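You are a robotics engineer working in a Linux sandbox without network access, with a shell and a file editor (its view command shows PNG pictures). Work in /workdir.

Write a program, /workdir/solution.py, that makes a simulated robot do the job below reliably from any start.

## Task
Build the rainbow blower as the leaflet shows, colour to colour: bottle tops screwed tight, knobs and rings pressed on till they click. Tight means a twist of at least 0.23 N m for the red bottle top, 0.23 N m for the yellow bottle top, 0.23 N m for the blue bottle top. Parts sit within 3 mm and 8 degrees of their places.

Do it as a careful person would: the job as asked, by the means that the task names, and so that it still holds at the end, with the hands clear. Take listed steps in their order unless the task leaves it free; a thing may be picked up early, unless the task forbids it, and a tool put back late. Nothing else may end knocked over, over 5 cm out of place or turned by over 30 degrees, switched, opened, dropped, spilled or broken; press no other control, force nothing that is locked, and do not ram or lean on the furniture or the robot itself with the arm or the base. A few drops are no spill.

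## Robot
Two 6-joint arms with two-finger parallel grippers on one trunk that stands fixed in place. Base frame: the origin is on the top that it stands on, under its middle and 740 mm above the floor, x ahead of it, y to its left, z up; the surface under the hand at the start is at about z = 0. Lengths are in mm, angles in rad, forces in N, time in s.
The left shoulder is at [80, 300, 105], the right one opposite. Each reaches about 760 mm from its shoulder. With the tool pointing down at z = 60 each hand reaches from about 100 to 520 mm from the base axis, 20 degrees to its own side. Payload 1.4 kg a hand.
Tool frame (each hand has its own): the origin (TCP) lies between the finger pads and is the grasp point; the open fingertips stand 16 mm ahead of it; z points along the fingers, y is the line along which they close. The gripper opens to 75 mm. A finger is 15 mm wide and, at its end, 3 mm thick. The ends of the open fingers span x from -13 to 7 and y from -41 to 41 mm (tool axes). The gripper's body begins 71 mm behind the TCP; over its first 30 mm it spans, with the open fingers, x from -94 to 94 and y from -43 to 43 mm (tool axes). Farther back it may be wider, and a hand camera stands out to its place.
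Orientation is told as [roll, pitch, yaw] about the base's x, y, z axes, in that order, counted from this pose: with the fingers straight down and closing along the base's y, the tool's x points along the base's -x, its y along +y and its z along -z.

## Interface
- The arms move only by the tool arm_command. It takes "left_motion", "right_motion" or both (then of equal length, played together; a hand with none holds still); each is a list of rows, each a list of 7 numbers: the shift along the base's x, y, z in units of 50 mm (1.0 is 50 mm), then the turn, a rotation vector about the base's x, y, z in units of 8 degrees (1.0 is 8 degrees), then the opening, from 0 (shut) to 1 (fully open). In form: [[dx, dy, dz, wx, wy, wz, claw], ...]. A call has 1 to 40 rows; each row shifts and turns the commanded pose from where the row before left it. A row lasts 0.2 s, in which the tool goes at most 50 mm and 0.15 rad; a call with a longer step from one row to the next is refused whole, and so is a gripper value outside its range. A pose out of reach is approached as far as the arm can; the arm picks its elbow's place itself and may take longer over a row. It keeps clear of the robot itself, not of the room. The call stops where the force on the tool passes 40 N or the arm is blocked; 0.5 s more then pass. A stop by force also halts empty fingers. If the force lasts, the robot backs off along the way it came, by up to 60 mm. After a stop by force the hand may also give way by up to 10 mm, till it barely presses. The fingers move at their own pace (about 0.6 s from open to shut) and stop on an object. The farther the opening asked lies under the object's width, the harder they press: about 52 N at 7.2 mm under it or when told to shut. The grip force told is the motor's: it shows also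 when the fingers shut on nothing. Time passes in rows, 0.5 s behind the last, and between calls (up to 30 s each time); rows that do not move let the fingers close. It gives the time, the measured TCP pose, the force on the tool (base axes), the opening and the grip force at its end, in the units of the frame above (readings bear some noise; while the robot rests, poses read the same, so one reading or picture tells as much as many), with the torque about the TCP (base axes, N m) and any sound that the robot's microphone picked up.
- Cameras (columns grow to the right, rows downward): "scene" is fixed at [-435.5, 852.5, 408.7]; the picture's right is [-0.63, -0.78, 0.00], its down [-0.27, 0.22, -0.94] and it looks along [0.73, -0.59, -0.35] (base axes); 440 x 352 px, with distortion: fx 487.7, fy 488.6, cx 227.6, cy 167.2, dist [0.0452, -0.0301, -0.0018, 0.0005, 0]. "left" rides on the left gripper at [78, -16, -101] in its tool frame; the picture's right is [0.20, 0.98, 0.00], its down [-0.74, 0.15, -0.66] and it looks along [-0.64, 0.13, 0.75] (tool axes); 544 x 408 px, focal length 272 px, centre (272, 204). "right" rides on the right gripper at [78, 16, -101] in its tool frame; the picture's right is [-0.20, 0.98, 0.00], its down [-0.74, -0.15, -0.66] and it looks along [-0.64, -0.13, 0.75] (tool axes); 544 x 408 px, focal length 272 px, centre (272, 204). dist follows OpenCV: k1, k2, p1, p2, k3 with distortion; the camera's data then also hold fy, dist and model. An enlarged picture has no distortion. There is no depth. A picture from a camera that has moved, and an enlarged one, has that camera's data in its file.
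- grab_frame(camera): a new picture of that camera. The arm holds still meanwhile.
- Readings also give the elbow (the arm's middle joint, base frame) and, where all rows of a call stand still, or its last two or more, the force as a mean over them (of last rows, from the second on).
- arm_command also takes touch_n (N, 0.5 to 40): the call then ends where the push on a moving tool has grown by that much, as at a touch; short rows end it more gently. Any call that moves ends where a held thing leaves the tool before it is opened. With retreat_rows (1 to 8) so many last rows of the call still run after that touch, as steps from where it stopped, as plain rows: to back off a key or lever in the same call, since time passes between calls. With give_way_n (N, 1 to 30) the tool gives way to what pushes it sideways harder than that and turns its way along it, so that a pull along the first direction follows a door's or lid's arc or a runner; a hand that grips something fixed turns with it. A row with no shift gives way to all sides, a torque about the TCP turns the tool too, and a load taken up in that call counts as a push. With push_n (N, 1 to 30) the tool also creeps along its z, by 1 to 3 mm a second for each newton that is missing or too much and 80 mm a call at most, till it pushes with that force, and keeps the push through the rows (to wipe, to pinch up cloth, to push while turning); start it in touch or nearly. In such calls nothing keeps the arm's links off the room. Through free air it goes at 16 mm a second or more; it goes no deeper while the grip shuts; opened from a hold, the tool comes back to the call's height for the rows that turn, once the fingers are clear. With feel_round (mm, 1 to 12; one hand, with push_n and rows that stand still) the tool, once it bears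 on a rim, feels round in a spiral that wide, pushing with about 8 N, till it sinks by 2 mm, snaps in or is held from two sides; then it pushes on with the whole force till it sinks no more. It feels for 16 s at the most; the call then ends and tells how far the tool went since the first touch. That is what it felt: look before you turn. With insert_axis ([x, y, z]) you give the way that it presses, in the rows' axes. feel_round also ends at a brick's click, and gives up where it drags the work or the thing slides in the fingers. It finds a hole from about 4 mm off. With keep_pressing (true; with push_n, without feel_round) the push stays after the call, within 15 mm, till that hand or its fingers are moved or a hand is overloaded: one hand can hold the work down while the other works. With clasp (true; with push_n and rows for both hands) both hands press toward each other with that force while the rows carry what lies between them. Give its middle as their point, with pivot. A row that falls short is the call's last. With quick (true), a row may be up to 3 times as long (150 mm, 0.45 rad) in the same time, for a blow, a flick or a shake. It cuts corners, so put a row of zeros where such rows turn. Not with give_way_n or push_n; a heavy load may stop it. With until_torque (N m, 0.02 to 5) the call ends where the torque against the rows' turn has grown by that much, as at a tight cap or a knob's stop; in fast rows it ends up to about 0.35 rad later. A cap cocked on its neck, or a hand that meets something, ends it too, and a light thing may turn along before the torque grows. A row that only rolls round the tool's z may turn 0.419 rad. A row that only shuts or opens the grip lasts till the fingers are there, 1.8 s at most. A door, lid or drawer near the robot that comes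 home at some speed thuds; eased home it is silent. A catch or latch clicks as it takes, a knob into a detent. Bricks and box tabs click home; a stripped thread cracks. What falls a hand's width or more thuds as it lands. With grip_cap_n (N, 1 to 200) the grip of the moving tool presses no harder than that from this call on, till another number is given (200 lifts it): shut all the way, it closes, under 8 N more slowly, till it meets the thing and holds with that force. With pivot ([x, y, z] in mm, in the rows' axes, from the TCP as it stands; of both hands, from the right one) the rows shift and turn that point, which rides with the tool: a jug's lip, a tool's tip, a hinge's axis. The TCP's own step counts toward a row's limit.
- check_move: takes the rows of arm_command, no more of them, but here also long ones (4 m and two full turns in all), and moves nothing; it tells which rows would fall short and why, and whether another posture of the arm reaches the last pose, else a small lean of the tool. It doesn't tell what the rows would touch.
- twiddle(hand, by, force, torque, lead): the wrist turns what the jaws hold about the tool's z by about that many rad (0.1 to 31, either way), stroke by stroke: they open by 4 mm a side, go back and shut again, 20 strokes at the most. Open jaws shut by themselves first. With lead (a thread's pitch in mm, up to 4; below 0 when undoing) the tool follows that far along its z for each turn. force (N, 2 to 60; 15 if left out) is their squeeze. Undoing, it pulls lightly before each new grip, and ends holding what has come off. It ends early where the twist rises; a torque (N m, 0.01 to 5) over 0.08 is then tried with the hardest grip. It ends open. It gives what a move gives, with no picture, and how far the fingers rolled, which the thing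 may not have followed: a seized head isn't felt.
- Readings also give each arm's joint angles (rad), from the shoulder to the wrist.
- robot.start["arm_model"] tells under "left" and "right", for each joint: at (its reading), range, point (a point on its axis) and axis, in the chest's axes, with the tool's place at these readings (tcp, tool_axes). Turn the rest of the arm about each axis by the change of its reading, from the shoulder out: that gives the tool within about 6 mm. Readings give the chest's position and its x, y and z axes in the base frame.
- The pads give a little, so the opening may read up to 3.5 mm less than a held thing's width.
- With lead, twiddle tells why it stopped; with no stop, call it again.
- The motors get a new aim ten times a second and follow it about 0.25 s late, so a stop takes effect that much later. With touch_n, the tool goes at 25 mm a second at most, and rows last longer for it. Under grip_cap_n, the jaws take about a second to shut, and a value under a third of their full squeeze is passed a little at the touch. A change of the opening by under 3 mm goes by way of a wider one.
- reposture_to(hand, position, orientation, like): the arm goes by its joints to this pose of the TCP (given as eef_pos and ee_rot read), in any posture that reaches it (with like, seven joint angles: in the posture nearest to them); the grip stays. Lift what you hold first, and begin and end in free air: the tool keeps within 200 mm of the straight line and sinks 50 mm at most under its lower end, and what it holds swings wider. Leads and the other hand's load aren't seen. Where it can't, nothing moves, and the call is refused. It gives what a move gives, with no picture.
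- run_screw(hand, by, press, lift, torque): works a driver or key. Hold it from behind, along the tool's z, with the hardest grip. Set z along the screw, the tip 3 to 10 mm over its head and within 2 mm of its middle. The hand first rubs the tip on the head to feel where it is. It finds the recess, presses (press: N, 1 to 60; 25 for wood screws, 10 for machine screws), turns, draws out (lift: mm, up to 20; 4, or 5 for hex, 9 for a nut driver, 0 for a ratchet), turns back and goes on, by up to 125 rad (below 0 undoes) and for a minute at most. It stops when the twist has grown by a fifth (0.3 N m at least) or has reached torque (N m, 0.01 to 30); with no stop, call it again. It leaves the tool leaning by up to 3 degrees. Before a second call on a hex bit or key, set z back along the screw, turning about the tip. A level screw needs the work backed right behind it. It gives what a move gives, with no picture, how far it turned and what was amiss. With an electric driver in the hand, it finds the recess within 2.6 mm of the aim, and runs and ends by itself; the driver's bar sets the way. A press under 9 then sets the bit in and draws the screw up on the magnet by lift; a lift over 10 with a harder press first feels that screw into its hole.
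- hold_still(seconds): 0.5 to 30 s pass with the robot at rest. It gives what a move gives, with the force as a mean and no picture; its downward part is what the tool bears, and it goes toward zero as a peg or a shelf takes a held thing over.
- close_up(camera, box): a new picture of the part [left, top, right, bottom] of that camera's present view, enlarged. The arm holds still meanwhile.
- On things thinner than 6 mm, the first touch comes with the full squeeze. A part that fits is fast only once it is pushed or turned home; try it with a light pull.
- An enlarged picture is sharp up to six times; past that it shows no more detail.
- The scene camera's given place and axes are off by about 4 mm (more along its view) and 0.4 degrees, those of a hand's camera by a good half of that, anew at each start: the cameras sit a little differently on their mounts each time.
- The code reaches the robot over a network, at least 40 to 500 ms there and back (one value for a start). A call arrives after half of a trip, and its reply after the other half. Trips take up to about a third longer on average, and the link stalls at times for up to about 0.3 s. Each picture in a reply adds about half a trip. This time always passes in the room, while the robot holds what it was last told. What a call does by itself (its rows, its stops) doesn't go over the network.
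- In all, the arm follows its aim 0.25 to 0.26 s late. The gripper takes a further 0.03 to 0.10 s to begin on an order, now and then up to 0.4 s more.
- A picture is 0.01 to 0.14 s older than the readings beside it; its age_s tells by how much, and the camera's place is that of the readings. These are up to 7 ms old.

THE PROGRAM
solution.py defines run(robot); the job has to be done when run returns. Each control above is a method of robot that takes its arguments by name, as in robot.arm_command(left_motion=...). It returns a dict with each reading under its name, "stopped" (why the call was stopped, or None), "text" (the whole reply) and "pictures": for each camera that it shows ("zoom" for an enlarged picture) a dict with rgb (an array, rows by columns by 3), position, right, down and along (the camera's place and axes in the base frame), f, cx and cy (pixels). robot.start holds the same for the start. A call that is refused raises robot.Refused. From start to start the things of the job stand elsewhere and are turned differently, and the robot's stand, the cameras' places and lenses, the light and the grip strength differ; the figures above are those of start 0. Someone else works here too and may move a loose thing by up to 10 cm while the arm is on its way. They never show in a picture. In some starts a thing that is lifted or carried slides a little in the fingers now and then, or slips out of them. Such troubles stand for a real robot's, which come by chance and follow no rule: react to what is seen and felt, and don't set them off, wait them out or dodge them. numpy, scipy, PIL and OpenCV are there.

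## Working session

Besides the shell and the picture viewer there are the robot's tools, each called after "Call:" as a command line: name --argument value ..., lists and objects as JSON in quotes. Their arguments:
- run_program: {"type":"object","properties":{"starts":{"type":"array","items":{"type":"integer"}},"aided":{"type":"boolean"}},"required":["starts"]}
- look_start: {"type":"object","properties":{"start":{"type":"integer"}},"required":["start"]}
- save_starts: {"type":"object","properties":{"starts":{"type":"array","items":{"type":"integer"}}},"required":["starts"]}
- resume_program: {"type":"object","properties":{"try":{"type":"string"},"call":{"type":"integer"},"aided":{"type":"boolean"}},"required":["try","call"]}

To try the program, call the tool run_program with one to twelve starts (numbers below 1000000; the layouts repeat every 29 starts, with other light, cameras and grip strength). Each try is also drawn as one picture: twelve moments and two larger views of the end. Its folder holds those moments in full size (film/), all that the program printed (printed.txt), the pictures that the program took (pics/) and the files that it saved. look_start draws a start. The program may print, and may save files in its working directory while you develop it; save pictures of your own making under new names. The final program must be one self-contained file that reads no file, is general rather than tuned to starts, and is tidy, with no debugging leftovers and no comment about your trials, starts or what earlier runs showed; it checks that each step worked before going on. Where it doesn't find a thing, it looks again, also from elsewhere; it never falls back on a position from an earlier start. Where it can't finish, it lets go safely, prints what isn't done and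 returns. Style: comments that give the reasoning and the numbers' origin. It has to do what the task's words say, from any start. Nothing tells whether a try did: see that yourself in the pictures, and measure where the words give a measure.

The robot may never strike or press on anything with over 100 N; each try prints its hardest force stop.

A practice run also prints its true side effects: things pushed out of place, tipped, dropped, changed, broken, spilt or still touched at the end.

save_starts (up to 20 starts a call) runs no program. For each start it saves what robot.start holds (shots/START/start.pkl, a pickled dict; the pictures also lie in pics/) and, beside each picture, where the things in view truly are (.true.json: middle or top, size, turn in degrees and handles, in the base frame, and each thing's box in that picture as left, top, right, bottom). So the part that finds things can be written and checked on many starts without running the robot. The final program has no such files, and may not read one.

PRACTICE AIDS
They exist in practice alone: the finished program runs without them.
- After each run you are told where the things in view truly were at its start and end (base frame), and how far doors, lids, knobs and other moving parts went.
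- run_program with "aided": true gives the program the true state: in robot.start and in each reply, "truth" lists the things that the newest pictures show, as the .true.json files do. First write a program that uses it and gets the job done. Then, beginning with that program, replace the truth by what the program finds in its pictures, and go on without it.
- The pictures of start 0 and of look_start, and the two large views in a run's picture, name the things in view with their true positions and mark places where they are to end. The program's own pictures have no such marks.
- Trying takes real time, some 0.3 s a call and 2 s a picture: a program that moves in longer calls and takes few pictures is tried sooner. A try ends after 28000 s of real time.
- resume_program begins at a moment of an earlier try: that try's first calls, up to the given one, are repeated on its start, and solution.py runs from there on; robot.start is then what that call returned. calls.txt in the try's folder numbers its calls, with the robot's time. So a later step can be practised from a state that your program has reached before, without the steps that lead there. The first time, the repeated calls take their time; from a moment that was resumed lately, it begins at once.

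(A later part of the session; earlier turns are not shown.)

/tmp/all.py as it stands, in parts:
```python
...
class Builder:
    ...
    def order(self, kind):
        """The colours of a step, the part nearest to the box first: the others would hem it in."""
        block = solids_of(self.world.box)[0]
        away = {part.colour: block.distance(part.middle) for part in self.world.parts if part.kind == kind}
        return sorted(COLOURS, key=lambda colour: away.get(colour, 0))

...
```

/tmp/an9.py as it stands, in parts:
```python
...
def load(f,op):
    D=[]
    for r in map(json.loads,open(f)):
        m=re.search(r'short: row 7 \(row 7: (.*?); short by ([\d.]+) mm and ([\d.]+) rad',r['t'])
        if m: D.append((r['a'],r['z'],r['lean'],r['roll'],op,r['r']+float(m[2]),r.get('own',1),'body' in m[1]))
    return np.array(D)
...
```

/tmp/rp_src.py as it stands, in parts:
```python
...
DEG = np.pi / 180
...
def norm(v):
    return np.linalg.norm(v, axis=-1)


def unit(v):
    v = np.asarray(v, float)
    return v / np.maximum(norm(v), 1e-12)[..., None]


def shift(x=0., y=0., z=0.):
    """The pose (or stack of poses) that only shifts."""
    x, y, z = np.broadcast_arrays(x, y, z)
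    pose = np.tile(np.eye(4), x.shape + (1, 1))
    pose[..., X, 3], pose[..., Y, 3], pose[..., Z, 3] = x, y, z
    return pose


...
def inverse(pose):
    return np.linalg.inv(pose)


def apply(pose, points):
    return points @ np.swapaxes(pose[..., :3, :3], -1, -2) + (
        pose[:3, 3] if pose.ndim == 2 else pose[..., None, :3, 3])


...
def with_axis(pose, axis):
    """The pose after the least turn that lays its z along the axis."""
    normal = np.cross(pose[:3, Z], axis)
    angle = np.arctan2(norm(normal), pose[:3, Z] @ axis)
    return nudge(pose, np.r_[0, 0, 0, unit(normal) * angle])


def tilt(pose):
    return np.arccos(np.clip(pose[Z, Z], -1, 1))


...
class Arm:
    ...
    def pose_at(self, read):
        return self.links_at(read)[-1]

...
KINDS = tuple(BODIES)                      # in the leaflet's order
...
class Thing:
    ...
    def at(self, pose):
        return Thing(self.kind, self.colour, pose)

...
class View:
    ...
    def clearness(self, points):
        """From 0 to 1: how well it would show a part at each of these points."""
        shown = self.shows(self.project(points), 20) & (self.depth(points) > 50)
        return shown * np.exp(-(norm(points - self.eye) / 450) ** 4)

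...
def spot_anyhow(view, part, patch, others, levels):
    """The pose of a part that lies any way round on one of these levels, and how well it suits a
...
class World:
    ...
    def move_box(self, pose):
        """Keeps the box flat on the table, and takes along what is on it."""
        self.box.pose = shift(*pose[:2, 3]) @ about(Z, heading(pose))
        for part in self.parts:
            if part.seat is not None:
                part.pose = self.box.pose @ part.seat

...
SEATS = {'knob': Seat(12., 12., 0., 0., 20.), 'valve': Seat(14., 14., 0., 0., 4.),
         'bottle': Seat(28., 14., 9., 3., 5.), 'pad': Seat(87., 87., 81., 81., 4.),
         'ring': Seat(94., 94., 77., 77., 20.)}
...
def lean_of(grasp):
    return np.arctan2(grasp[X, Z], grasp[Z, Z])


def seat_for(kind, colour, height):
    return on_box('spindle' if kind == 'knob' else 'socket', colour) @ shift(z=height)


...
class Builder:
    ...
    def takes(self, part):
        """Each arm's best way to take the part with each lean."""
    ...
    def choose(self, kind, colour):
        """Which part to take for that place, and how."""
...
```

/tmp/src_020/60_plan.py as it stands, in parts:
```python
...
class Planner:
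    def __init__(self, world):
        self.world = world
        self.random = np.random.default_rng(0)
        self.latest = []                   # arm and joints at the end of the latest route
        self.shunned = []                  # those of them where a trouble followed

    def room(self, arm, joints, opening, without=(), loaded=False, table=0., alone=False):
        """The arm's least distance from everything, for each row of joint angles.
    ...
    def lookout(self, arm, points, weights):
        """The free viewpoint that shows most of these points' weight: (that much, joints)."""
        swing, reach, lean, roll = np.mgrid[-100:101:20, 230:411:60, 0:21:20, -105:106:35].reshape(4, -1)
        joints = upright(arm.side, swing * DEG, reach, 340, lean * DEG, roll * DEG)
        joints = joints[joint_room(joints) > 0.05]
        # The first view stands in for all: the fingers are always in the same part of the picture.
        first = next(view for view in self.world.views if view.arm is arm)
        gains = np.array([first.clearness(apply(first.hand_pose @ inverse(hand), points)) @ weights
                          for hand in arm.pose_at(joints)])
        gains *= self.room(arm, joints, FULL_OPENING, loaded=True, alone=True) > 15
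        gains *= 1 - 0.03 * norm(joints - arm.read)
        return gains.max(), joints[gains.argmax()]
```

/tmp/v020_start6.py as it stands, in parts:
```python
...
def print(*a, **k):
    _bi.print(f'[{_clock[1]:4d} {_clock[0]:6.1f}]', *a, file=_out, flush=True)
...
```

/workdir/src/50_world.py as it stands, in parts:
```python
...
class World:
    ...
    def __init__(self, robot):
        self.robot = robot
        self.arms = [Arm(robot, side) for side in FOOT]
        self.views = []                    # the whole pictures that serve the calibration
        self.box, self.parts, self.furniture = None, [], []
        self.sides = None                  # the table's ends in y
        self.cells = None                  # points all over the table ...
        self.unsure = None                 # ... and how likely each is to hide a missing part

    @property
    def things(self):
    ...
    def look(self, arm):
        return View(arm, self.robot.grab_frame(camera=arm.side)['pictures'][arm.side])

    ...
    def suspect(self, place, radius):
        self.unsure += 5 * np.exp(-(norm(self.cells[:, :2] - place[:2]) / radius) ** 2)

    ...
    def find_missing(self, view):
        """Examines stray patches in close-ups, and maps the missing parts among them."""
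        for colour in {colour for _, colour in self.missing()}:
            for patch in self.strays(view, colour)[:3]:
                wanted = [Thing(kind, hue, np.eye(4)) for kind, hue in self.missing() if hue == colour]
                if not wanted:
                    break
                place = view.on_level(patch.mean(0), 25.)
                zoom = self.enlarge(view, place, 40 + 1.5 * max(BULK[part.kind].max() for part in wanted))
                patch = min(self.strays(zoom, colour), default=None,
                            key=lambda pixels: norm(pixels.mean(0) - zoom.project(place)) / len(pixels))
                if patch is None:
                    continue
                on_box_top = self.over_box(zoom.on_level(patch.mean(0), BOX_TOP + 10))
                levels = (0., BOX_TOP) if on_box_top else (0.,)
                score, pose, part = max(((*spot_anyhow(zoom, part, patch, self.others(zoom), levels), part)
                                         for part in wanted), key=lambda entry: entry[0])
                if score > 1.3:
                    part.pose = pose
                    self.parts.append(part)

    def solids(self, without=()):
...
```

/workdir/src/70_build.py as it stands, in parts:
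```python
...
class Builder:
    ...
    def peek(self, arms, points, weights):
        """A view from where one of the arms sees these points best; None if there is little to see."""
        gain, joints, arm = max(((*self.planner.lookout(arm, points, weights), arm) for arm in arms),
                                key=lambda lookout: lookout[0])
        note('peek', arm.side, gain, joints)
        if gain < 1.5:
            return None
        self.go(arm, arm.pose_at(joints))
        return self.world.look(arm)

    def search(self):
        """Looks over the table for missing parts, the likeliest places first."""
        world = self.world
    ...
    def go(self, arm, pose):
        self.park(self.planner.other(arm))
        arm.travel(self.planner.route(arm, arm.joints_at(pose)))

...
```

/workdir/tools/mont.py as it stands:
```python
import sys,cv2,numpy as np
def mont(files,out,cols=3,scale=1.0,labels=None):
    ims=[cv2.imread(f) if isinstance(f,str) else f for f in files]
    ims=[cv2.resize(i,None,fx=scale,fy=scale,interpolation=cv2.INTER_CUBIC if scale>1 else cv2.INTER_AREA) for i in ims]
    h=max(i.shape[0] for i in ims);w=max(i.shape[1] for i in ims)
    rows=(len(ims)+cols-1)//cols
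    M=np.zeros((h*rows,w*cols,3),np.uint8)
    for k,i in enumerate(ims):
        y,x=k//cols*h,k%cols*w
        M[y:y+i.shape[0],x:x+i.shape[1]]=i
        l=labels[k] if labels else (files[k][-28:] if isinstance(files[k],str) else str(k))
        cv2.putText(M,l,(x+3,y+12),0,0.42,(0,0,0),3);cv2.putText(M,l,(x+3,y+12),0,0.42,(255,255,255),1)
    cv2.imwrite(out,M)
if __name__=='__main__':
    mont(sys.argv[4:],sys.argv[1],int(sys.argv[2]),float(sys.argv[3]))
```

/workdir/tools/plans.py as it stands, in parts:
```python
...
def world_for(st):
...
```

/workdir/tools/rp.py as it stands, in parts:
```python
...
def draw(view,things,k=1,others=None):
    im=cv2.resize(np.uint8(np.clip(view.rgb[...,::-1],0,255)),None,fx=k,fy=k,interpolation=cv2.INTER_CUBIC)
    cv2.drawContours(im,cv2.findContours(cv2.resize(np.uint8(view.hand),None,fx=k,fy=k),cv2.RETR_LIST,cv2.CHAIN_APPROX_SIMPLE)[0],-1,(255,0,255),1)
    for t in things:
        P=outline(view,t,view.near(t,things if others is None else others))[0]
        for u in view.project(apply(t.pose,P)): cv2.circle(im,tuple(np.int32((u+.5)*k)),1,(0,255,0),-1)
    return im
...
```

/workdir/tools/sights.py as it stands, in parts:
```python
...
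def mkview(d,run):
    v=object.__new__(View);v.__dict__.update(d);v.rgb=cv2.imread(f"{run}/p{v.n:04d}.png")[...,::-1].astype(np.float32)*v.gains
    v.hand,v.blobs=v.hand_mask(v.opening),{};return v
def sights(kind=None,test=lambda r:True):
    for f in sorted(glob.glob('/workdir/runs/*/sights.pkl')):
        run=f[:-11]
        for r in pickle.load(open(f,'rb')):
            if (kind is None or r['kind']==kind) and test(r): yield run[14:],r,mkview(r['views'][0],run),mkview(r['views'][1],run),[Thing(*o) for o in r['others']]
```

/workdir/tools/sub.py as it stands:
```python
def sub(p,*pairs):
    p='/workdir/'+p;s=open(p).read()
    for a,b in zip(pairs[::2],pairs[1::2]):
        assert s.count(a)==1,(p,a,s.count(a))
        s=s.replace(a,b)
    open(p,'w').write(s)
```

```bash
cd /workdir && sed -n 270,600p src/70_build.py; cat tools/devwrap.py; cat tools/mk.sh; cat tools/sights.py; cat tools/plans.py
```

```text
        self.go(arm, backed_off(move.hand, HOVER))
        for lift, within in ((9, 3.), (0, 1.4)):
            view = world.look(arm)
            if part.seat is not None:
                self.box_in(view)
            elif lift:
                world.follow_moves(view)
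            if norm(part.place - planned[:3, 3]) > 12:
                self.rise(arm, HOVER * (not lift))
                return False
            guesses = guesses_near(view, part, view.near(part, world.things))
            seen = world.sight(view, part, guesses, STANDING if is_upright(part) else TUMBLED)
            if seen is None:
                self.abandon(arm, part, f'the {part} is not where it was')
            change = gap(planned, seen)
            if part.seat is None:          # the map keeps its height, which the arm reads less well
                part.pose = shift(*seen[:2, 3], part.place[Z]) if is_upright(part.at(seen)) else seen
            if norm(change[:3]) > 15 or norm(change[3:]) > 10 * DEG:
                self.rise(arm, HOVER * (not lift))
                return False
            arm.settle(backed_off(seen @ inverse(planned) @ move.hand, lift), PINCH, within, within)
        arm.grasp = inverse(arm.pose) @ seen
        arm.set_fingers(0, grip_cap_n=grip.squeeze)
        note('gripped', arm.opening, arm.grasp[:3, 3] - move.grasp[:3, 3])
        if abs(arm.opening - grip.width + 1) > 3.5:        # the pads give by about 1 mm
            width = arm.opening
            arm.set_fingers(grip.opening)
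            self.abandon(arm, part, f'the fingers closed to {width:.0f} mm, not on the {part}')
        arm.held = part
        arm.grasp = shift(y=-arm.grasp[Y, 3]) @ arm.grasp        # the pads have centred it
        return True

    def carry(self, arm, goal, joining):
        """Brings the held part to hover over the goal."""
        part, seat = arm.held, SEATS[arm.held.kind]
        hands, cost = self.puts(arm, part, arm.grasp, goal, joining)
        if not np.isfinite(cost.min()):
            raise Trouble(f'the {arm.side} arm can not bring the {part} there')
        self.go(arm, shift(z=seat.clear - seat.rest + 18 if joining else 25) @ hands[cost.argmin()])

    def lower(self, arm, seat, push, rim=np.inf):
        """Lowers the held part till it snaps or the hand feels that force.

        The soft arm drags a part sideways that stands on a rim; above that height this ends it too."""
        for _ in range(20):
            place = arm.held_over(seat)
            note('lower', place, arm.force, arm.heard)
            if 'snap' in arm.heard or arm.force[Z] > push or place[Z] < -6:
                break
            if place[Z] > rim and norm(place[:2]) > 3:
                break
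            arm.glide(shift(z=-4) @ arm.pose, speed=15, rest=2)

    def let_go(self, arm):
        """Takes the push off, opens the fingers and lifts them clear."""
        part = arm.held
        if arm.force[Z] > 4:
            arm.press(3 - arm.force[Z])
        part.pose, arm.held = arm.pose @ arm.grasp, None
        arm.set_fingers(GRIPS[part.kind].release)
        self.rise(arm, HOVER)

    def set_down(self, arm, rest):
        """Puts the held part on the table in that pose."""
        part = arm.held
        self.carry(arm, rest, False)
        view = self.world.look(arm)
        self.check_grasp(arm, view)
        self.world.follow_moves(view)
        aim = stood_at(arm.pose @ arm.grasp, shift(z=6) @ rest) @ inverse(arm.grasp)
        if self.planner.room(arm, arm.joints_at(aim)[None], arm.opening, loaded=True)[0] < -3:
            raise Trouble(f'there is no room for the {part} there')
        arm.settle(aim, arm.grasp[:3, 3], 4, 3)
        arm.heard = ''
        self.lower(arm, shift(*rest[:3, 3]), max(arm.force[Z], 0) + 3)
        self.let_go(arm)
        part.pose = come_to_rest(part, shift(*(part.place - rest[:3, 3])[:2]) @ rest)

    def free_hands(self):
        """After a trouble: finds out what the hands still hold, puts that down and lifts them."""
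        for arm in self.world.arms:
            part = arm.held
            if part:
                arm.set_fingers(0)
                part.pose = arm.pose @ arm.grasp
                if arm.opening < GRIPS[part.kind].width - 6:
                    note('dropped', str(part), part.place, arm.opening)
                    arm.held = None
                    self.world.lose(part)
                elif part.seat is not None:
                    self.let_go(arm)
                else:
                    self.rise(arm, 30 * (part.lowest < 130))
                    self.put_aside(arm)
            if arm.claw == 0:
                arm.set_fingers(GRIPS[part.kind].release if part else FULL_OPENING)
            if self.planner.room(arm, arm.read[None], arm.opening)[0] < 10:
                self.rise(arm, HOVER)

    def put_aside(self, arm):
        """Sets the held part down nearby: upright if the arm can, else as it is held."""
        part = arm.held
        for rest in ways_to_rest(part, self.planner.spots(part, part.place, 8), True):
            if self.puts(arm, part, arm.grasp, rest, False)[1].min() < 12:
                return self.set_down(arm, rest)
        raise Trouble(f'there is nowhere to put the {part}')

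    # ----- Joining -----

    def line_up(self, arm, colour, height, within):
        """Measures part and seat in one picture, and brings the part that high over the seat.

        Gives the seat's pose, or None if either has moved so far that a new stance is needed."""
        part, view = arm.held, self.world.look(arm)
        if not self.check_grasp(arm, view):
            raise Trouble(f'the {part} has slid far in the fingers')
        seat = self.box_in(view) @ seat_for(part.kind, colour, 0)
        off = inverse(seat) @ arm.pose @ arm.grasp
        note('off', off[:3, 3], tilt(off) / DEG)
        aim = stood_at(arm.pose @ arm.grasp, seat @ shift(z=height)) @ inverse(arm.grasp)
        down = arm.joints_at(shift(z=SEATS[part.kind].rest - height) @ aim)[None]
        if (norm(off[:2, 3]) > 20 or tilt(off) > 8 * DEG or joint_room(down)[0] < 0.01
                or self.planner.room(arm, down, arm.opening)[0] < -4):
            return None
        arm.settle(aim, arm.grasp[:3, 3], within, 2.5)
        return seat

    def join(self, arm, colour):
        """Puts the held part into its seat."""
        part, levels = arm.held, SEATS[arm.held.kind]
        inside, arm.heard = (levels.rim + levels.rest) / 2, ''
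        for again in range(4):
            self.carry(arm, self.world.box.pose @ seat_for(part.kind, colour, levels.rest), True)
            seat = self.line_up(arm, colour, levels.clear + 6, 1.5)
            seat = seat if seat is None else self.line_up(arm, colour, levels.rim + 3, 0.7)
            if seat is not None:
                if not again:
                    self.lower(arm, seat, np.clip(arm.force[Z], 0, 2) + min(levels.push, 6.), inside)
                place = arm.held_over(seat)
                if place[Z] > inside and norm(place[:2]) < 3.6 and 'snap' not in arm.heard:
                    # It is a millimetre or two off; the spiral finds a hole from 4 mm.
                    arm.play([], rest=2, push_n=8, feel_round=3 + (again > 1), insert_axis=[0, 0, -1])
                    place = arm.held_over(seat)
                    note('felt', place, arm.force, arm.heard, (arm.reply['stopped'] or '')[25:70])
                if (place[Z] < inside and norm(place[:2]) < 8) or 'snap' in arm.heard:
                    part.seat = seat_for(part.kind, colour, levels.rest)
                    if part.kind == 'bottle':
                        self.turned[colour] = 0.
                    return
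            self.rise(arm, BOX_TOP + levels.clear + 18 - (arm.pose @ arm.grasp)[Z, 3])
        raise Trouble(f'the {part} does not go into its seat')

    def drive_home(self, arm):
        """Presses or screws on the held part in its seat, lets go, and checks it."""
        part, levels = arm.held, SEATS[arm.held.kind]
        if part.kind == 'bottle':
            home = self.screw(arm)
        else:
            self.lower(arm, self.world.box.pose @ part.seat, levels.push)
            # A catch takes at about 5 N, so one that bears the full push in silence has taken before.
            home = part.kind not in CLICKING or 'snap' in arm.heard or arm.force[Z] > levels.push
        self.let_go(arm)
        self.world.move_box(self.world.box.pose)
        if home:
            self.confirm(arm, part)

    def confirm(self, arm, part):
        """Looks whether a part that has been let go sits in its place."""
        view = self.world.look(arm)
        part.seat[Z, 3] = BOX_TOP + SEATS[part.kind].home
        seat = self.box_in(view) @ part.seat
        seen = self.world.sight(view, part, [seat @ shift(z=height) for height in (0, 5, 10)], SEATED)
        if seen is None:
            self.abandon(arm, part, f'the {part} is not seen in its place')
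        off = inverse(seat) @ seen
        note('confirm', off[:3, 3], tilt(off) / DEG)
        if norm(off[:3, 3]) > 3 or tilt(off) > 6 * DEG:
            part.seat, part.pose = None, seen
            raise Trouble(f'the {part} sits {norm(off[:3, 3]):.0f} mm and {tilt(off) / DEG:.0f} degrees off')
        part.fast = True

    def screw(self, arm):
        """One clockwise stroke on the held bottle top, as far as the wrist gets; True if it is tight."""
        part, turned, tight = arm.held, self.turned, False
        colour = part.colour
        # Well past the thread's end without a twist, the box may be turning along: press harder,
        # and look again after a short stroke.
        push = SCREW_PUSH + 8 * (turned[colour] > THREAD + 30 * DEG)
        end = max(THREAD + 35 * DEG, turned[colour] + 20 * DEG)
        arm.press(np.clip(push - arm.force[Z], 0, push))
        for _ in range(40):
            # Once seated, the twist grows by up to 0.15 N m a degree.
            near_end = turned[colour] > THREAD - 55 * DEG
            step = np.interp(arm.torque[Z], [0.15, 0.22, 0.35], [6, 3, 1.5]) * DEG if near_end else 30 * DEG
            # The hand can't know the thread's axis exactly, so it gives way to side loads (the arm
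            # has about 3 N/mm and 60 N m/rad there), and keeps up its push.
            ease = np.r_[0.25 * arm.force[:2], np.clip(0.7 * (arm.force[Z] - push), -3, 3),
                         0.012 * arm.torque[:2], 0]
            poses = [nudge(arm.pose @ arm.grasp @ about(Z, -step * share) @ inverse(arm.grasp), ease * share)
                     for share in np.linspace(0, 1, 4 if near_end else 6)[1:]]
            path = arm.joints_at(np.array(poses))
            free = joint_room(path) > 0.04
            free[free] = self.planner.room(arm, path[free], FULL_OPENING, (part,)) > 2 if free.any() else []
            path = path[np.cumprod(free) > 0]
            if not len(path) or turned[colour] > end:
                break
            before = arm.pose
            arm.follow(path, rest=3 if near_end else 2, until_torque=0.4)
            turned[colour] -= gap(before, arm.pose)[5]
            note('turn', round(turned[colour] / DEG), (arm.pose @ arm.grasp)[:3, 3] - self.world.box.pose[:3] @ part.seat[:, 3], arm.force, arm.torque, arm.reply['stopped'] or '')
            tight = arm.torque[Z] > TIGHT or bool(arm.reply['stopped'])
            if tight or not free.all():
                break
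        levels = SEATS['bottle']
        part.seat[Z, 3] = BOX_TOP + max(levels.home, levels.rest - PITCH * turned[colour] / (2 * np.pi))
        if tight and turned[colour] < THREAD - 120 * DEG:
            raise Trouble(f'the {part} binds after {turned[colour] / DEG:.0f} degrees')
        return tight

    def regrip(self, part):
        """The best way to take a part in its seat: for a bottle top, that with the longest stroke."""
        moves = []
        for arm in self.world.arms:
            away = norm(arm.pose[:3, 3] - part.place) > 200
            for lean in LEANS[3:-1]:
                grasp = grasp_for(part.kind, lean)
                hands, cost = self.puts(arm, part, grasp, part.pose, True)
                moves.append(Move(cost.min() + 6 * (lean - 15 * DEG) ** 2 + 0.7 * away, arm, grasp,
                                  hands[cost.argmin()]))
        move = cheapest(moves)
        if not np.isfinite(move.cost):
            raise Trouble(f'neither arm can get at the {part}')
        note('regrip', move.cost, move.arm.side, round(tilt(move.grasp) / DEG))
        return move

    # ----- The job -----

    def seated(self, kind, colour):
        """The part that is in that place, fast or not, or None."""
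        levels, place = SEATS[kind], seat_for(kind, colour, 0)
        for part in self.world.parts:
            if part.kind == kind and part.colour in (colour, WHITE):
                off = inverse(place) @ (inverse(self.world.box.pose) @ part.pose if part.seat is None else part.seat)
                if norm(off[:2, 3]) < 5 and off[Z, 3] < (levels.rim + levels.rest) / 2 and tilt(off) < 8 * DEG:
                    part.seat = place @ shift(z=max(off[Z, 3], levels.home))
                    return part
        return None

    def is_done(self, kind, colour):
        part = self.seated(kind, colour)
        return part is not None and part.fast

    def advance(self, kind, colour):
        """One more move towards having that part fast in that colour's place."""
        part = self.seated(kind, colour)
        part, move = (part, self.regrip(part)) if part else self.choose(kind, colour)
        if not self.grip(part, move):
            return
        move.arm.heard = ''
        if part.seat is None:
            self.rise(move.arm, 25)
            if move.relay is not None:
                return self.set_down(move.arm, move.relay)
            self.join(move.arm, colour)
        self.drive_home(move.arm)

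    def fit(self, kind, colour):
        """Works at one part till it is fast, or four things have gone wrong."""
        note('STEP', kind, COLOUR_NAMES[colour])
        self.planner.shunned, troubles = [], 0
        for _ in range(16):                # a bottle top takes up to eight strokes
            if self.is_done(kind, colour) or troubles == 4:
                break
            try:
                if troubles:
                    self.free_hands()
                self.search()
                self.advance(kind, colour)
            except Trouble as trouble:
                print(f'TROUBLE {COLOUR_NAMES[colour]} {kind}: {trouble}')
                self.planner.shunned += self.planner.latest
                troubles += 1

    def withdraw(self):
        """Leaves both hands empty and clear of everything."""
        for _ in range(3):
            try:
                self.free_hands()
                for arm in self.world.arms:
                    self.park(arm)
                return
            except Trouble as trouble:
                print(f'TROUBLE Withdrawing: {trouble}')
        for arm in self.world.arms:
            if arm.held:                   # no planned way is left: straight down, by feel
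                arm.heard = ''
                self.lower(arm, np.eye(4), max(arm.force[Z], 0) + 4)
                self.let_go(arm)

    def order(self, kind):
        """The colours of a step, the part nearest to the box first: the others would hem it in."""
        block = solids_of(self.world.box)[0]
        away = {part.colour: block.distance(part.middle) for part in self.world.parts if part.kind == kind}
        return sorted(COLOURS, key=lambda colour: away.get(colour, 0))

    def build(self):
        """Goes through the leaflet's steps; a step that can't be finished is the last."""
        self.survey()
        self.search()
        for kind in KINDS:
            for colour in 2 * self.order(kind):     # what fails gets a second turn, with more room
                if not self.is_done(kind, colour):
                    self.fit(kind, colour)
                    if not self.is_done(kind, colour):
                        self.withdraw()
            if not all(self.is_done(kind, colour) for colour in COLOURS):
                break
        self.withdraw()


def run(robot):
    builder = Builder(robot)
    try:
        builder.build()
    except Trouble as trouble:
        print(f'TROUBLE Stopped: {trouble}')
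    undone = [f'{COLOUR_NAMES[colour]} {kind}' for kind in KINDS for colour in COLOURS
              if not builder.is_done(kind, colour)]
    print('Not done: ' + ', '.join(undone) if undone else 'The blower is built.')


# ---- development only: log every call, and the program's prints, to files ----
import json as _json, time as _time, builtins as _bi, traceback as _tb
_log = None
_clock = [0., 0]
def print(*a, **k):
    _bi.print(f'[{_clock[1]:4d} {_clock[0]:6.1f}]', *a, file=_out, flush=True)
def _brief(): _bi.print(' | '.join(l[14:].strip().replace('TROUBLE ', '')[:70] for l in open('out.txt') if 'TROUBLE' in l or 'Not done' in l or 'is built' in l)[:300])
def note(*a):
    print('  .', *[np.round(x, 2).tolist() if isinstance(x, np.ndarray) else round(x, 2) if isinstance(x, float) else x for x in a])
class _Proxy:
    def __init__(s, r):
        s._r = r; s.start = r.start; s.Refused = r.Refused; s.truth = {}
        s._f = open('log.jsonl', 'w'); s.t0 = _time.time()
    def __getattr__(s, name):
        def call(**k):
            if _clock[1] > 1300 or _time.time() - s.t0 > 3300: raise RuntimeError('dev budget')
            t = _time.time(); r = getattr(s._r, name)(**k); _clock[1] += 1
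            _clock[0] = r.get('time_s', _clock[0])
            d = {a: b for a, b in r.items() if a not in ('pictures',)}
            d['pics'] = {c: {a: b for a, b in p.items() if a != 'rgb'} for c, p in (r.get('pictures') or {}).items()}
            for c, p in (r.get('pictures') or {}).items():
                cv2.imwrite(f'p{_clock[1]:04d}.png', np.ascontiguousarray(p['rgb'][..., ::-1]))
            d.update(call=name, n=_clock[1], real=_time.time() - t, args=k)
            s._f.write(_json.dumps(d, default=lambda o: o.tolist()) + '\n'); s._f.flush()
            if 'truth' in r: s.truth = r['truth']
            return r
        return call
_run = run
def run(robot):
    global _out
    _out = open('out.txt', 'w')
    import pickle
    pickle.dump(robot.start, open('start.pkl', 'wb'))
    t = _time.time(); c = _time.process_time()
    try:
        _run(_Proxy(robot))
    except Exception:
        print(_tb.format_exc()); _bi.print(_tb.format_exc()[-250:])
    _brief()
    _bi.print('real %.0f cpu %.0f sim %.0f calls %d' % (_time.time() - t, _time.process_time() - c, *_clock))
#!/bin/bash
# dev build: modules (+ optional experiment file) + logging wrapper
cd /workdir; cat src/*.py $1 tools/devwrap.py > solution.py; python3 -c "import ast;ast.parse(open('solution.py').read())"; wc -l solution.py
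"""exec this: sights(kind) yields (run, record, whole view, zoom, others) of the logged close-up fits"""
exec(open('/workdir/tools/lib.py').read())
def mkview(d,run):
    v=object.__new__(View);v.__dict__.update(d);v.rgb=cv2.imread(f"{run}/p{v.n:04d}.png")[...,::-1].astype(np.float32)*v.gains
    v.hand,v.blobs=v.hand_mask(v.opening),{};return v
def sights(kind=None,test=lambda r:True):
    for f in sorted(glob.glob('/workdir/runs/*/sights.pkl')):
        run=f[:-11]
        for r in pickle.load(open(f,'rb')):
            if (kind is None or r['kind']==kind) and test(r): yield run[14:],r,mkview(r['views'][0],run),mkview(r['views'][1],run),[Thing(*o) for o in r['others']]
"""Offline: does every part of every known layout have a plan? python3 tools/plans.py starts..."""
exec(open('/workdir/tools/lib.py').read())
import time
_n=note
def note(*a): pass
def world_for(st):
    S=pickle.load(open(f'/workdir/shots/{st}/start.pkl','rb'));B=Builder(Fake(S));W=B.world
    T={}
    for c in ['scene','left','right']:
        for t in json.load(open(f'/workdir/shots/{st}/pics/000_{c}.true.json'))['things']: T[(t['name'],tuple(t['centre']))]=t
    T=list(T.values());TT=truth_things(T)
    W.box=[t for t in TT if t.kind=='box'][0];W.parts=[t for t in TT if t.kind!='box'];W.sides=(-720,720);W.unsure=np.zeros(3)
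    W.furniture=[Solid(shift(*t['centre'][:2],10.5)@about(Z,t['yaw']*DEG),(t['size'][0]/2+2,t['size'][1]/2+2,10.5)) for t in T if 'holder' in t['name']]
    for t in W.parts:
        if t.t['tilt']>5: t.pose=t.lying(t.t['tilt']*DEG,t.t['yaw']*DEG,np.r_[t.t['centre'][:2],0])
    for a in W.arms: a.read=viewpoint(a,*PARKED)
    return B
if __name__=='__main__':
  for st in sys.argv[1:]:
    B=world_for(st);W=B.world;out=[];t0=time.time()
    for kind in KINDS:
        for colour in COLOURS:
            try:
                part,move=B.choose(kind,colour)
                out.append('%s%d:%.0f%s%d%s'%(kind[0],colour,move.cost,move.arm.side[0],lean_of(move.grasp)/DEG,'' if move.relay is None else 'R'))
                part.seat=seat_for(kind,colour,SEATS[kind].home);part.fast=True;W.move_box(W.box.pose)
            except Trouble as t: out.append(f'{kind}{colour}:**{str(t)[:9]}**')
    print(st,' '.join(out),round(time.time()-t0),flush=True)
```

```bash
cd /workdir && cat tools/lib.py | head -60; cat > /tmp/ta.py <<'E'
exec(open('/workdir/tools/sights.py').read())
_n=note
def note(*a): pass
for st in (0,4,6,8,12,15):
    run=f'/workdir/runs/020_start{st}'
    for r in pickle.load(open(run+'/anyhow.pkl','rb')):
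        v=mkview(r['view'],run)
        part=Thing(r['kind'],r['colour'],np.eye(4))
        others=[Thing(*o) for o in r['others']]
        s,p=spot_anyhow(v,part,r['patch'],others,r['levels'])
        print(st,r['n'],r['kind'],r['colour'],r['levels'],'score %.2f tilt %.0f'%(s,tilt(p)/DEG),'axis',p[:3,2].round(2),'foot',p[:3,3].round(0),'lowest %.1f'%part.at(p).lowest,flush=True)
E
timeout 550 python3 /tmp/ta.py
```

```text
import glob,json,pickle,sys
sys.path.insert(0,'/workdir/tools')
exec(compile(''.join(open(f).read() for f in sorted(glob.glob('/workdir/src/*.py'))),'/tmp/all.py','exec'))
open('/tmp/all.py','w').write(''.join(open(f).read() for f in sorted(glob.glob('/workdir/src/*.py'))))
from mont import mont
np.set_printoptions(precision=2,suppress=True,linewidth=170)
def note(*a): print('  .', *[np.round(x, 2).tolist() if isinstance(x, np.ndarray) else round(x, 2) if isinstance(x, float) else x for x in a])
class Fake:
    def __init__(s,start): s.start=start
def load_run(d):
    L=[json.loads(l) for l in open(d+'/log.jsonl')]
    return pickle.load(open(d+'/start.pkl','rb')),L
def picture(d,r):
    p=dict(list(r['pics'].values())[0]);p['rgb']=cv2.imread(f"{d}/p{r['n']:04d}.png")[...,::-1];return p
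KIND={'tap knob':'knob','check valve':'valve','bottle top':'bottle','terry pad':'pad','clamp ring':'ring'}
def truth_things(T):
    out=[]
    for t in T:
        n=t['name'];c=np.array(t['centre'])
        if n=='air box':
            out.append(Thing('box',None,shift(c[0],c[1],0)@about(Z,t['yaw']*DEG)@shift(-10,22,0)));continue
        for k,v in KIND.items():
            if n.endswith(k):
                th=Thing(v,COLOUR_NAMES.index(n.split()[0]) if v!='valve' else WHITE,shift(c[0],c[1],t['foot_top_z'][0]));th.t=t;out.append(th)
    return out
def all_truth(s,L):
    T={}
    for r in [s]+L:
        for t in r.get('truth') or []: T[(t['name'],tuple(t['centre']))]=t
    return list(T.values())
def draw(view,things,k=1,others=None):
    im=cv2.resize(np.uint8(np.clip(view.rgb[...,::-1],0,255)),None,fx=k,fy=k,interpolation=cv2.INTER_CUBIC)
    cv2.drawContours(im,cv2.findContours(cv2.resize(np.uint8(view.hand),None,fx=k,fy=k),cv2.RETR_LIST,cv2.CHAIN_APPROX_SIMPLE)[0],-1,(255,0,255),1)
    for t in things:
        P=outline(view,t,view.near(t,things if others is None else others))[0]
        for u in view.project(apply(t.pose,P)): cv2.circle(im,tuple(np.int32((u+.5)*k)),0 if k<2 else 1,(0,255,0),-1)
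        if len(P): cv2.putText(im,t.kind,tuple(np.int32(view.project(t.place)*k)),0,.4,(255,255,255))
    return im
def replay(d):
    s,L=load_run(d);A={k:Arm(Fake(s),k) for k in FOOT};V=[];whole={}
    for r in L:
        if 'left_eef_pos' in r:
            for a in A.values(): a.take_readings(r)
        if r['call'] in('grab_frame','close_up'):
            side=r['args']['camera']
            v=View(A[side],picture(d,r),whole[side] if r['call']=='close_up' else None);v.n=r['n'];v.truth=r.get('truth');V.append(v)
            if r['call']=='grab_frame': whole[side]=v
    return s,L,A,V
0 49 ring 1 (0.0,) score 0.12 tilt 105 axis [-0.49  0.84 -0.25] foot [319.  73.  35.] lowest 0.0
0 52 ring 1 (0.0,) score 0.16 tilt 2 axis [0.03 0.01 1.  ] foot [333. 107.   1.] lowest 0.0
0 58 ring 1 (0.0, 32.0) score 0.10 tilt 86 axis [0.42 0.91 0.06] foot [304.  78.  30.] lowest 0.0
0 63 ring 1 (0.0,) score 1.97 tilt 0 axis [ 0. -0.  1.] foot [ 66. 480.   0.] lowest 0.0
0 351 bottle 1 (0.0,) score 2.08 tilt 80 axis [0.87 0.46 0.18] foot [122.  28.  18.] lowest 0.0
4 467 bottle 2 (0.0,) score 2.06 tilt 80 axis [-0.99 -0.01  0.17] foot [563. -68.  19.] lowest 0.0
4 518 bottle 2 (0.0,) score 2.08 tilt 180 axis [-0. -0. -1.] foot [164.  34.  84.] lowest 0.0
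6 382 bottle 1 (0.0,) score 1.88 tilt 79 axis [-0.05 -0.98  0.19] foot [ 319. -181.   18.] lowest 0.0
6 408 bottle 1 (0.0,) score 1.12 tilt 161 axis [ 0.22 -0.25 -0.94] foot [156. -54.  73.] lowest -14.7
6 409 bottle 1 (0.0,) score 1.97 tilt 80 axis [0.18 0.97 0.18] foot [ 158. -113.   18.] lowest 0.0
6 437 bottle 1 (0.0,) score 2.07 tilt 179 axis [ 0.01  0.01 -1.  ] foot [ 285. -142.   84.] lowest 0.0
8 55 bottle 1 (0.0,) score 1.37 tilt 61 axis [-0.86 -0.12  0.49] foot [447. 167.  13.] lowest 0.0
8 58 bottle 1 (0.0,) score 1.14 tilt 99 axis [ 0.98 -0.12 -0.16] foot [340. 161.  52.] lowest 12.1
8 61 bottle 1 (0.0,) score 1.15 tilt 100 axis [ 0.97 -0.15 -0.18] foot [334. 164.  57.] lowest 15.3
8 62 bottle 1 (0.0, 32.0) score 1.38 tilt 32 axis [-0.52  0.02  0.85] foot [402. 157.   8.] lowest 0.0
8 173 valve 3 (0.0,) score 1.65 tilt 1 axis [0.02 0.02 1.  ] foot [148. 282.   0.] lowest -0.0
8 235 valve 3 (0.0,) score 1.59 tilt 2 axis [0.02 0.02 1.  ] foot [148. 282.   0.] lowest -0.0
8 346 bottle 1 (0.0,) score 1.88 tilt 33 axis [-0.55  0.03  0.83] foot [405. 156.   8.] lowest 0.0
12 165 valve 3 (0.0,) score 1.82 tilt 1 axis [0.01 0.01 1.  ] foot [513.  15.   0.] lowest -0.0
15 49 bottle 0 (0.0,) score 2.08 tilt 90 axis [-0.57 -0.82 -0.  ] foot [391.  41.  27.] lowest 0.0
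15 50 ring 1 (0.0, 32.0) score 0.11 tilt 106 axis [ 0.84  0.48 -0.27] foot [261. -66.  35.] lowest 0.0
15 53 ring 1 (0.0, 32.0) score 0.11 tilt 90 axis [1. 0. 0.] foot [256. -60.  30.] lowest 0.0
15 56 ring 1 (0.0, 32.0) score 0.09 tilt 60 axis [-0.75 -0.43  0.5 ] foot [275. -57.  26.] lowest 0.0
15 60 ring 1 (0.0,) score 1.74 tilt 1 axis [ 0.   -0.01  1.  ] foot [ 49. 488.   0.] lowest 0.0
```

```bash
cd /workdir && cat > /tmp/tb.py <<'E'
exec(open('/workdir/tools/sights.py').read())
ims=[]
run=f'/workdir/runs/020_start8'
for r in pickle.load(open(run+'/anyhow.pkl','rb')):
    if r['kind']!='bottle': continue
    v=mkview(r['view'],run)
    part=Thing(r['kind'],r['colour'],np.eye(4))
    others=[Thing(*o) for o in r['others']]
    s,p=spot_anyhow(v,part,r['patch'],others,r['levels'])
    im=draw(v,[part.at(p)],1,others)
    cv2.putText(im,str(r['n']),(10,30),0,1,(255,255,255),2)
    cv2.imwrite(f'/tmp/i{r["n"]}.png',im);ims.append(f'/tmp/i{r["n"]}.png')
print(ims)
E
timeout 550 python3 /tmp/tb.py; python3 tools/mont.py view/a.png 3 1 /tmp/i55.png /tmp/i58.png /tmp/i61.png /tmp/i62.png /tmp/i346.png
```

```text
  . anyhow yellow bottle top [(1.37, 61, 13), (0.84, 119, 64), (0.78, 107, 50), (0.74, 77, 16), (0.57, 73, 14)] [[-0.86, -0.12, 0.49], [447.32, 166.8, 12.64]]
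  . anyhow yellow bottle top [(1.14, 99, 52), (1.09, 100, 56), (0.94, 81, 32), (0.93, 77, 16), (0.89, 80, 34)] [[0.98, -0.12, -0.16], [339.85, 161.34, 51.6]]
  . anyhow yellow bottle top [(1.15, 100, 57), (1.15, 99, 52), (0.96, 76, 15), (0.95, 80, 34), (0.95, 81, 32)] [[0.97, -0.15, -0.18], [334.35, 163.88, 56.55]]
  . anyhow yellow bottle top [(1.38, 32, 8), (1.34, 32, 8), (1.16, 31, 7), (0.79, 149, 104), (0.32, 155, 87)] [[-0.52, 0.02, 0.85], [402.45, 156.77, 7.6]]
  . anyhow yellow bottle top [(1.88, 33, 8), (1.87, 33, 8), (1.86, 33, 8), (1.85, 33, 8), (1.84, 33, 8)] [[-0.55, 0.03, 0.83], [404.64, 156.4, 7.99]]
['/tmp/i55.png', '/tmp/i58.png', '/tmp/i61.png', '/tmp/i62.png', '/tmp/i346.png']
```

View /workdir/view/a.png

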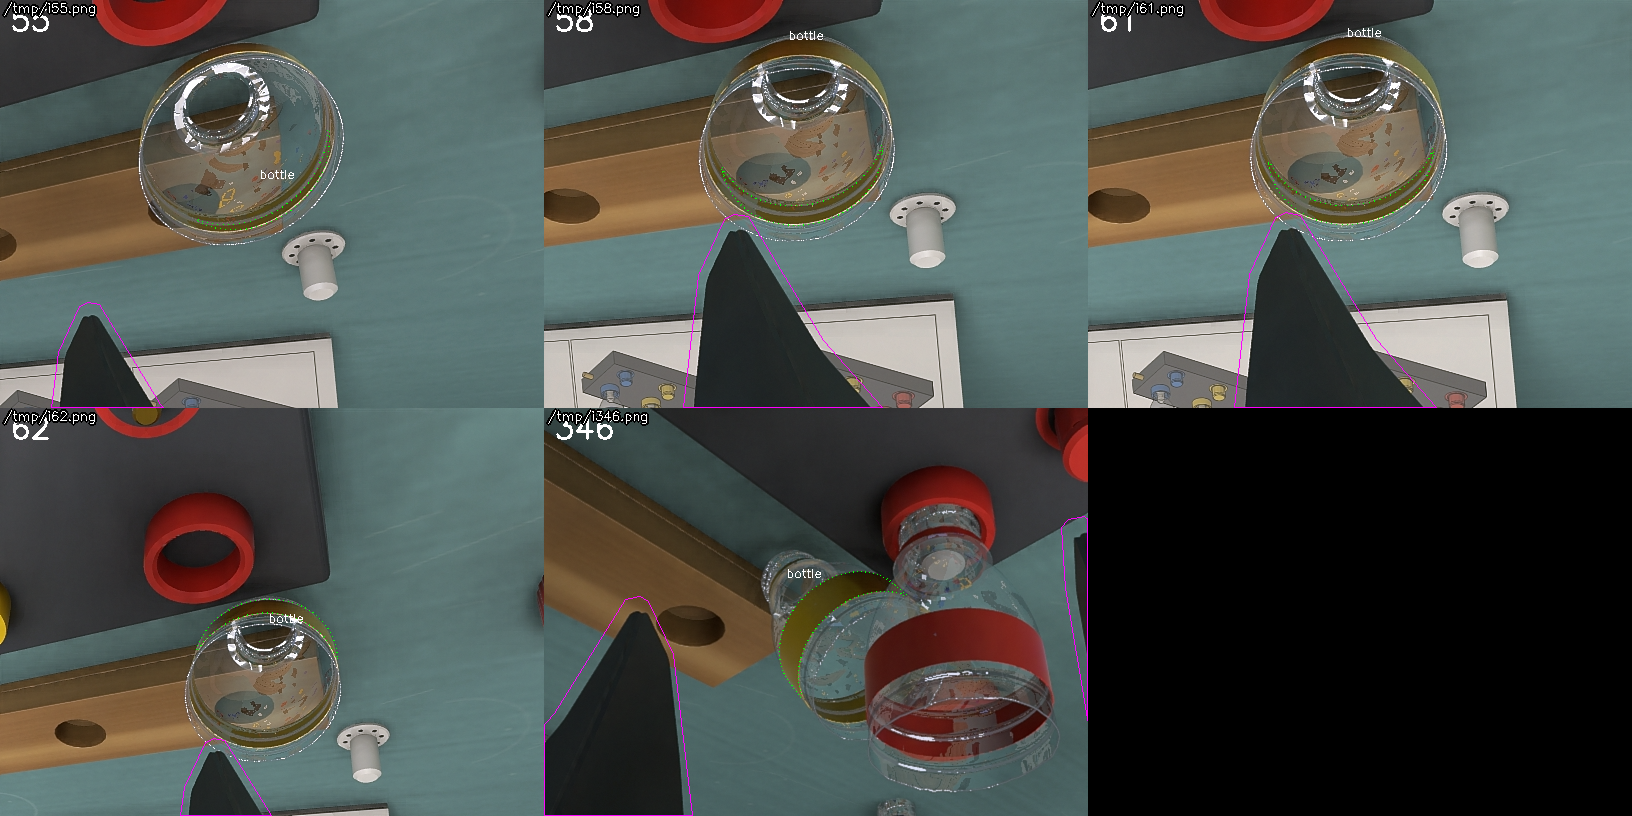

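```bash
cd /workdir && cat tools/sub.py; cat > /tmp/e.py <<'E'
exec(open('/workdir/tools/sub.py').read())
sub('src/50_world.py',
"""        self.unsure = None                 # ... and how likely each is to hide a missing part
""",
"""        self.unsure = None                 # ... and how likely each is to hide a missing part
        self.glimpses = Counter()          # how often a missing part has been seen too poorly
""",
"""                if score > 1.3:
                    part.pose = pose
                    self.parts.append(part)
""",
"""                # An unlucky angle gives a poor and perhaps wrong fit, so such a place is looked at
                # again. Less is asked each time, as a part may be half hidden from everywhere.
                part.pose = pose
                if score > max(1.7 - 0.1 * self.glimpses[str(part)], 1.3):
                    self.parts.append(part)
                    del self.glimpses[str(part)]
                elif score > 1:
                    self.glimpses[str(part)] += 1
                    self.suspect(part.middle, 50)
""")
sub('src/60_plan.py',
"""        self.shunned = []                  # those of them where a trouble followed
""",
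"""        self.shunned = []                  # those of them where a trouble followed
        self.peeked = []                   # the camera's places in the latest looks for something
""",
"""        gains = np.array([first.clearness(apply(first.hand_pose @ inverse(hand), points)) @ weights
                          for hand in arm.pose_at(joints)])
""",
"""        hands = arm.pose_at(joints)
        gains = np.array([first.clearness(apply(first.hand_pose @ inverse(hand), points)) @ weights
                          for hand in hands])
        for eye in self.peeked[-3:]:       # another angle shows what these have not
            gains *= 1 - 0.6 * np.exp(-(norm((hands @ arm.mount)[:, :3, 3] - eye) / 100) ** 2)
""")
sub('src/70_build.py',
"""        self.go(arm, arm.pose_at(joints))
        return self.world.look(arm)
""",
"""        self.go(arm, arm.pose_at(joints))
        view = self.world.look(arm)
        self.planner.peeked.append(view.eye)
        return view
""")
E
python3 /tmp/e.py; sed -i 's/W.unsure=np.zeros(3)/W.unsure=np.zeros(3);W.cells=np.zeros((3,3))/; s/for colour in COLOURS:$/for colour in B.order(kind):/' tools/plans.py; ls shots; (timeout 570 python3 tools/plans.py 21 19 15 12 8 0 1 2 3 4 5 > /tmp/p1.txt 2>&1 &  timeout 570 python3 tools/plans.py 6 7 9 10 11 13 14 16 17 18 20 > /tmp/p2.txt 2>&1; wait); cat /tmp/p1.txt /tmp/p2.txt
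```

```text
def sub(p,*pairs):
    p='/workdir/'+p;s=open(p).read()
    for a,b in zip(pairs[::2],pairs[1::2]):
        assert s.count(a)==1,(p,a,s.count(a))
        s=s.replace(a,b)
    open(p,'w').write(s)
0
1
10
11
12
13
14
15
16
17
18
19
2
20
21
3
4
5
6
7
8
9
21 k0:5r14 k2:16r-28R k1:5r14 v0:4l8 v1:4l14 v2:5l8 b0:6l8 b1:7l29 b2:6l14 p2:5r14 p0:6l29 p1:5r22 r1:5l14 r2:5l14 r0:5l22 5
19 k0:6r0 k1:7r0 k2:4r14 v0:4l14 v1:4l14 v2:5r22 b2:6r14 b1:7l22 b0:8r22 p2:4r14 p1:5r14 p0:5r22 r2:5l29 r1:5r22 r0:4l14 4
15 knob0:**it has no** k1:5r14 k2:5r14 v0:4l14 v1:4l14 v2:13l-28R b0:14r-59R b1:5l0 b2:6l14 p2:5r14 p1:5r22 p0:6l38 r0:4l14 r2:5l14 r1:6l14 6
12 k0:4r8 k2:5r14 k1:4r14 v0:5r14 v1:5r29 v2:8r38 b1:6r22 b2:7r22 b0:9l29 pad0:**it has no** p2:5r22 p1:4r14 r1:5r14 r2:5l22 r0:5l29 3
8 k2:5r14 k1:4r14 k0:5r22 v0:5l22 v1:5l8 v2:7l0 b1:5l0 b0:9r38 b2:7l22 p0:5l14 p1:5r22 p2:5r14 r2:5l22 r1:5l14 r0:4l14 4
0 k0:5l14 k1:4l14 k2:5l14 v0:4l14 v1:4l14 v2:5l14 b0:5l0 b1:5l0 b2:6l22 p2:4l14 p1:5l29 p0:5l22 r0:4l14 r2:4l14 r1:5l14 4
1 k1:4r14 k0:5r8 k2:4r14 v0:5l14 v1:5r14 valve2:**it has no** b0:6l14 b2:8l29 b1:6r14 p0:6l14 p2:5r14 p1:5r14 ring2:**it has no** r0:4l14 r1:5l22 3
2 k0:5l14 k2:4l22 k1:4l14 v0:4l8 v1:4l8 valve2:**it has no** b2:5l14 b0:5l14 b1:5l8 p2:5l14 p1:5l14 p0:5l29 ring2:**it has no** r0:5l14 r1:5l22 3
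3 knob0:**it has no** k2:4r14 k1:4r14 v0:4l14 v1:5r22 v2:6r38 b0:7r14 b2:5r14 b1:5r8 p1:4r14 p0:5r14 p2:5r14 r0:5l22 r1:5r14 r2:11l14R 4
4 k0:5r14 k2:4r14 k1:4r14 v0:4l14 v1:4l14 v2:5r29 b0:7l22 b1:6r0 b2:7r29 p1:5r8 p0:6r14 p2:4r14 r1:5r14 r0:5l14 r2:12l8R 5
5 k1:4r14 k2:4r14 k0:5r14 v0:4l14 v1:5l22 v2:5r29 b2:7r29 b0:7r22 b1:6r14 pad2:**it has no** p0:5r14 p1:4r14 ring0:**it has no** r1:6l29 r2:11l8R 3
6 k2:4r14 k1:4r14 k0:6l38 v0:4l14 v1:4l14 v2:4l22 b2:7l22 b0:6l8 b1:8r29 p1:5r29 p2:5r22 p0:12r14R r1:5l14 r2:5l22 r0:4l14 4
7 k0:4r14 k1:4r14 k2:5r8 v0:4r14 v1:5r29 valve2:**it has no** b2:5r0 b0:5r0 b1:5r14 p0:4r14 p1:4r14 p2:5r29 ring1:**it has no** r2:4r22 r0:5r29 2
9 k2:4r8 k0:5l14 k1:4r14 v0:4l14 v1:4l14 v2:5r14 b0:7l22 b2:8r38 b1:6r14 p2:4r14 p1:5r22 p0:5r22 r2:6l38 r0:5l14 r1:5l22 4
10 k1:4r14 k0:6r38 k2:5r8 v0:5l22 v1:5l14 v2:6l8 b0:6r22 b1:6r22 b2:8l22 p2:5r14 p1:5r14 p0:4r14 r2:5l14 r1:5l22 r0:6l29 3
11 k2:5r14 k1:5r14 k0:5r29 v0:4l14 v1:4l14 v2:5l14 b2:7r22 b1:6l14 b0:10r38 p2:5r14 p1:5r22 p0:6r38 r1:4l14 r0:4l14 r2:5l22 4
13 k2:5r14 k1:4r14 k0:4r14 v0:4l14 v1:4l14 v2:5r14 b2:8r38 b0:6l14 b1:7r22 p1:5r14 p2:4r14 p0:5r29 r2:5l29 r1:5l22 r0:5l14 4
14 k1:4r14 k2:5r8 k0:4r8 v0:4r14 v1:5r22 v2:5r8 b1:5r0 b2:6r8 b0:6r14 p0:4r14 p2:4r14 p1:5r14 r1:5r14 r0:5l29 r2:5r14 4
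16 knob1:**it has no** k0:4r8 k2:5r22 v0:4l14 v1:5r14 valve2:**it has no** b0:5r0 b2:5r14 b1:5r8 p2:4r14 p1:4r14 p0:5r14 r0:5r14 r2:5r29 r1:6l38 3
17 k0:5l14 k2:4r14 k1:5l14 v0:4l14 v1:4l8 v2:5l14 b2:6r14 b0:7l29 b1:7r29 p2:5r14 p0:5r29 p1:5r22 r1:4l14 r0:4l14 r2:5l22 4
18 k0:5l8 k1:4r8 k2:5r8 v0:4l14 v1:4l14 v2:5l22 b0:7l22 b2:5r0 b1:7r14 p1:5r14 p2:5r14 p0:5r29 r2:5l29 r1:5l22 r0:4l14 3
20 k0:4r8 k2:5r14 k1:4r14 v0:4l14 v1:4r22 v2:5r29 b2:5r0 b0:7r14 b1:5r14 pad2:**it has no** p1:4r14 p0:5r14 r1:5r22 r0:5r14 r2:11l22R 4
```

```bash
cd /workdir && cat > /tmp/t8.py <<'E'
__name__='x'
exec(open('/workdir/tools/plans.py').read())
B=world_for(8);W=B.world
for p in W.parts:
    if p.kind=='bottle' and p.colour==1: p.pose=with_axis(shift(405,156,8),unit([-0.55,0.03,0.83]));bt=p
for kind in KINDS[:3]:
    for colour in B.order(kind):
        try:
            part,move=B.choose(kind,colour)
            print(kind,colour,move.cost,move.arm.side,lean_of(move.grasp)/DEG,None if move.relay is None else move.relay[:3,2:].T)
            if part is bt:
                for m in B.takes(part): print('   ',m.cost,m.arm.side,lean_of(m.grasp)/DEG,m.hand[:3,2])
            part.seat=seat_for(kind,colour,SEATS[kind].home);part.fast=True;W.move_box(W.box.pose)
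        except Trouble as t: print(kind,colour,t)
E
timeout 300 python3 /tmp/t8.py; (timeout 280 python3 tools/fake.py 0 drop move 1 2>&1 | tail -8 > /tmp/f1.txt & timeout 280 python3 tools/fake.py 21 2>&1 | tail -8 > /tmp/f2.txt; wait); cat /tmp/f1.txt /tmp/f2.txt
```

```text
knob 2 4.80543471140663 right 14.999999999999998 None
knob 1 4.4987934413849935 right 14.999999999999998 None
knob 0 4.761638523340066 right 22.0 None
valve 0 4.756550918220105 left 22.0 None
valve 1 5.3247396240844616 left 8.0 None
valve 2 7.101350432777612 left 0.0 None
bottle 1 5.382394600048749 left 0.0 None
    5.558379455094174 left -59.99999999999999 [0.24 0.63 0.74]
    2.9714432225968346 left 0.0 [-0.55  0.03  0.83]
    4.590549473964822 left 14.999999999999998 [-0.75  0.06  0.66]
    6.0022605172098675 left 29.999999999999996 [-0.27  0.46  0.85]
    6.8037677053447005 left 38.0 [-0.17  0.56  0.81]
    8.099447296556413 left 45.0 [-0.16  0.68  0.72]
    11.405710220046918 left 55.0 [-0.13  0.81  0.57]
    9.319850689412219 right -75.0 [ 0.34 -0.75  0.56]
    5.823448065430201 right -59.99999999999999 [ 0.23 -0.59  0.77]
    5.461093005365774 right 0.0 [-0.55  0.03  0.83]
    4.636240193380422 right 29.999999999999996 [-0.15 -0.27  0.95]
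    4.430857801329207 right 38.0 [-0.03 -0.35  0.94]
    4.667505735828187 right 45.0 [ 0.07 -0.4   0.91]
    5.632897827775973 right 55.0 [ 0.22 -0.48  0.85]
    6.329267315752061 right 62.0 [ 0.26 -0.6   0.75]
    7.718403674670049 right 75.0 [ 0.42 -0.67  0.61]
    12.789970387005948 right 90.0 [ 0.5  -0.79  0.36]
bottle 0 8.970164709642077 right 38.0 None
bottle 2 7.092381376107846 left 22.0 None
Traceback (most recent call last):
  File "/workdir/tools/fake.py", line 5, in <module>
    st=sys.argv[1];DROP=float(sys.argv[2]) if len(sys.argv)>2 else 0;MOVE=float(sys.argv[3]) if len(sys.argv)>3 else 0
                        ~~~~~^^^^^^^^^^^^^
ValueError: could not convert string to float: 'drop'
FAKE in [ 0.3 -0.6 91.8]
  . 663 83 confirm [-0.21, 0.11, -0.01] 0.68
  . 663 83 STEP ring red
  . 663 83 choose 4.63 left 22 [318.02, 388.99, -0.0] None
FAKE in [ 1.5  0.9 92.1]
  . 691 86 confirm [-0.19, -0.13, 0.3] 1.13
The blower is built.
692 85.89651346206665
```

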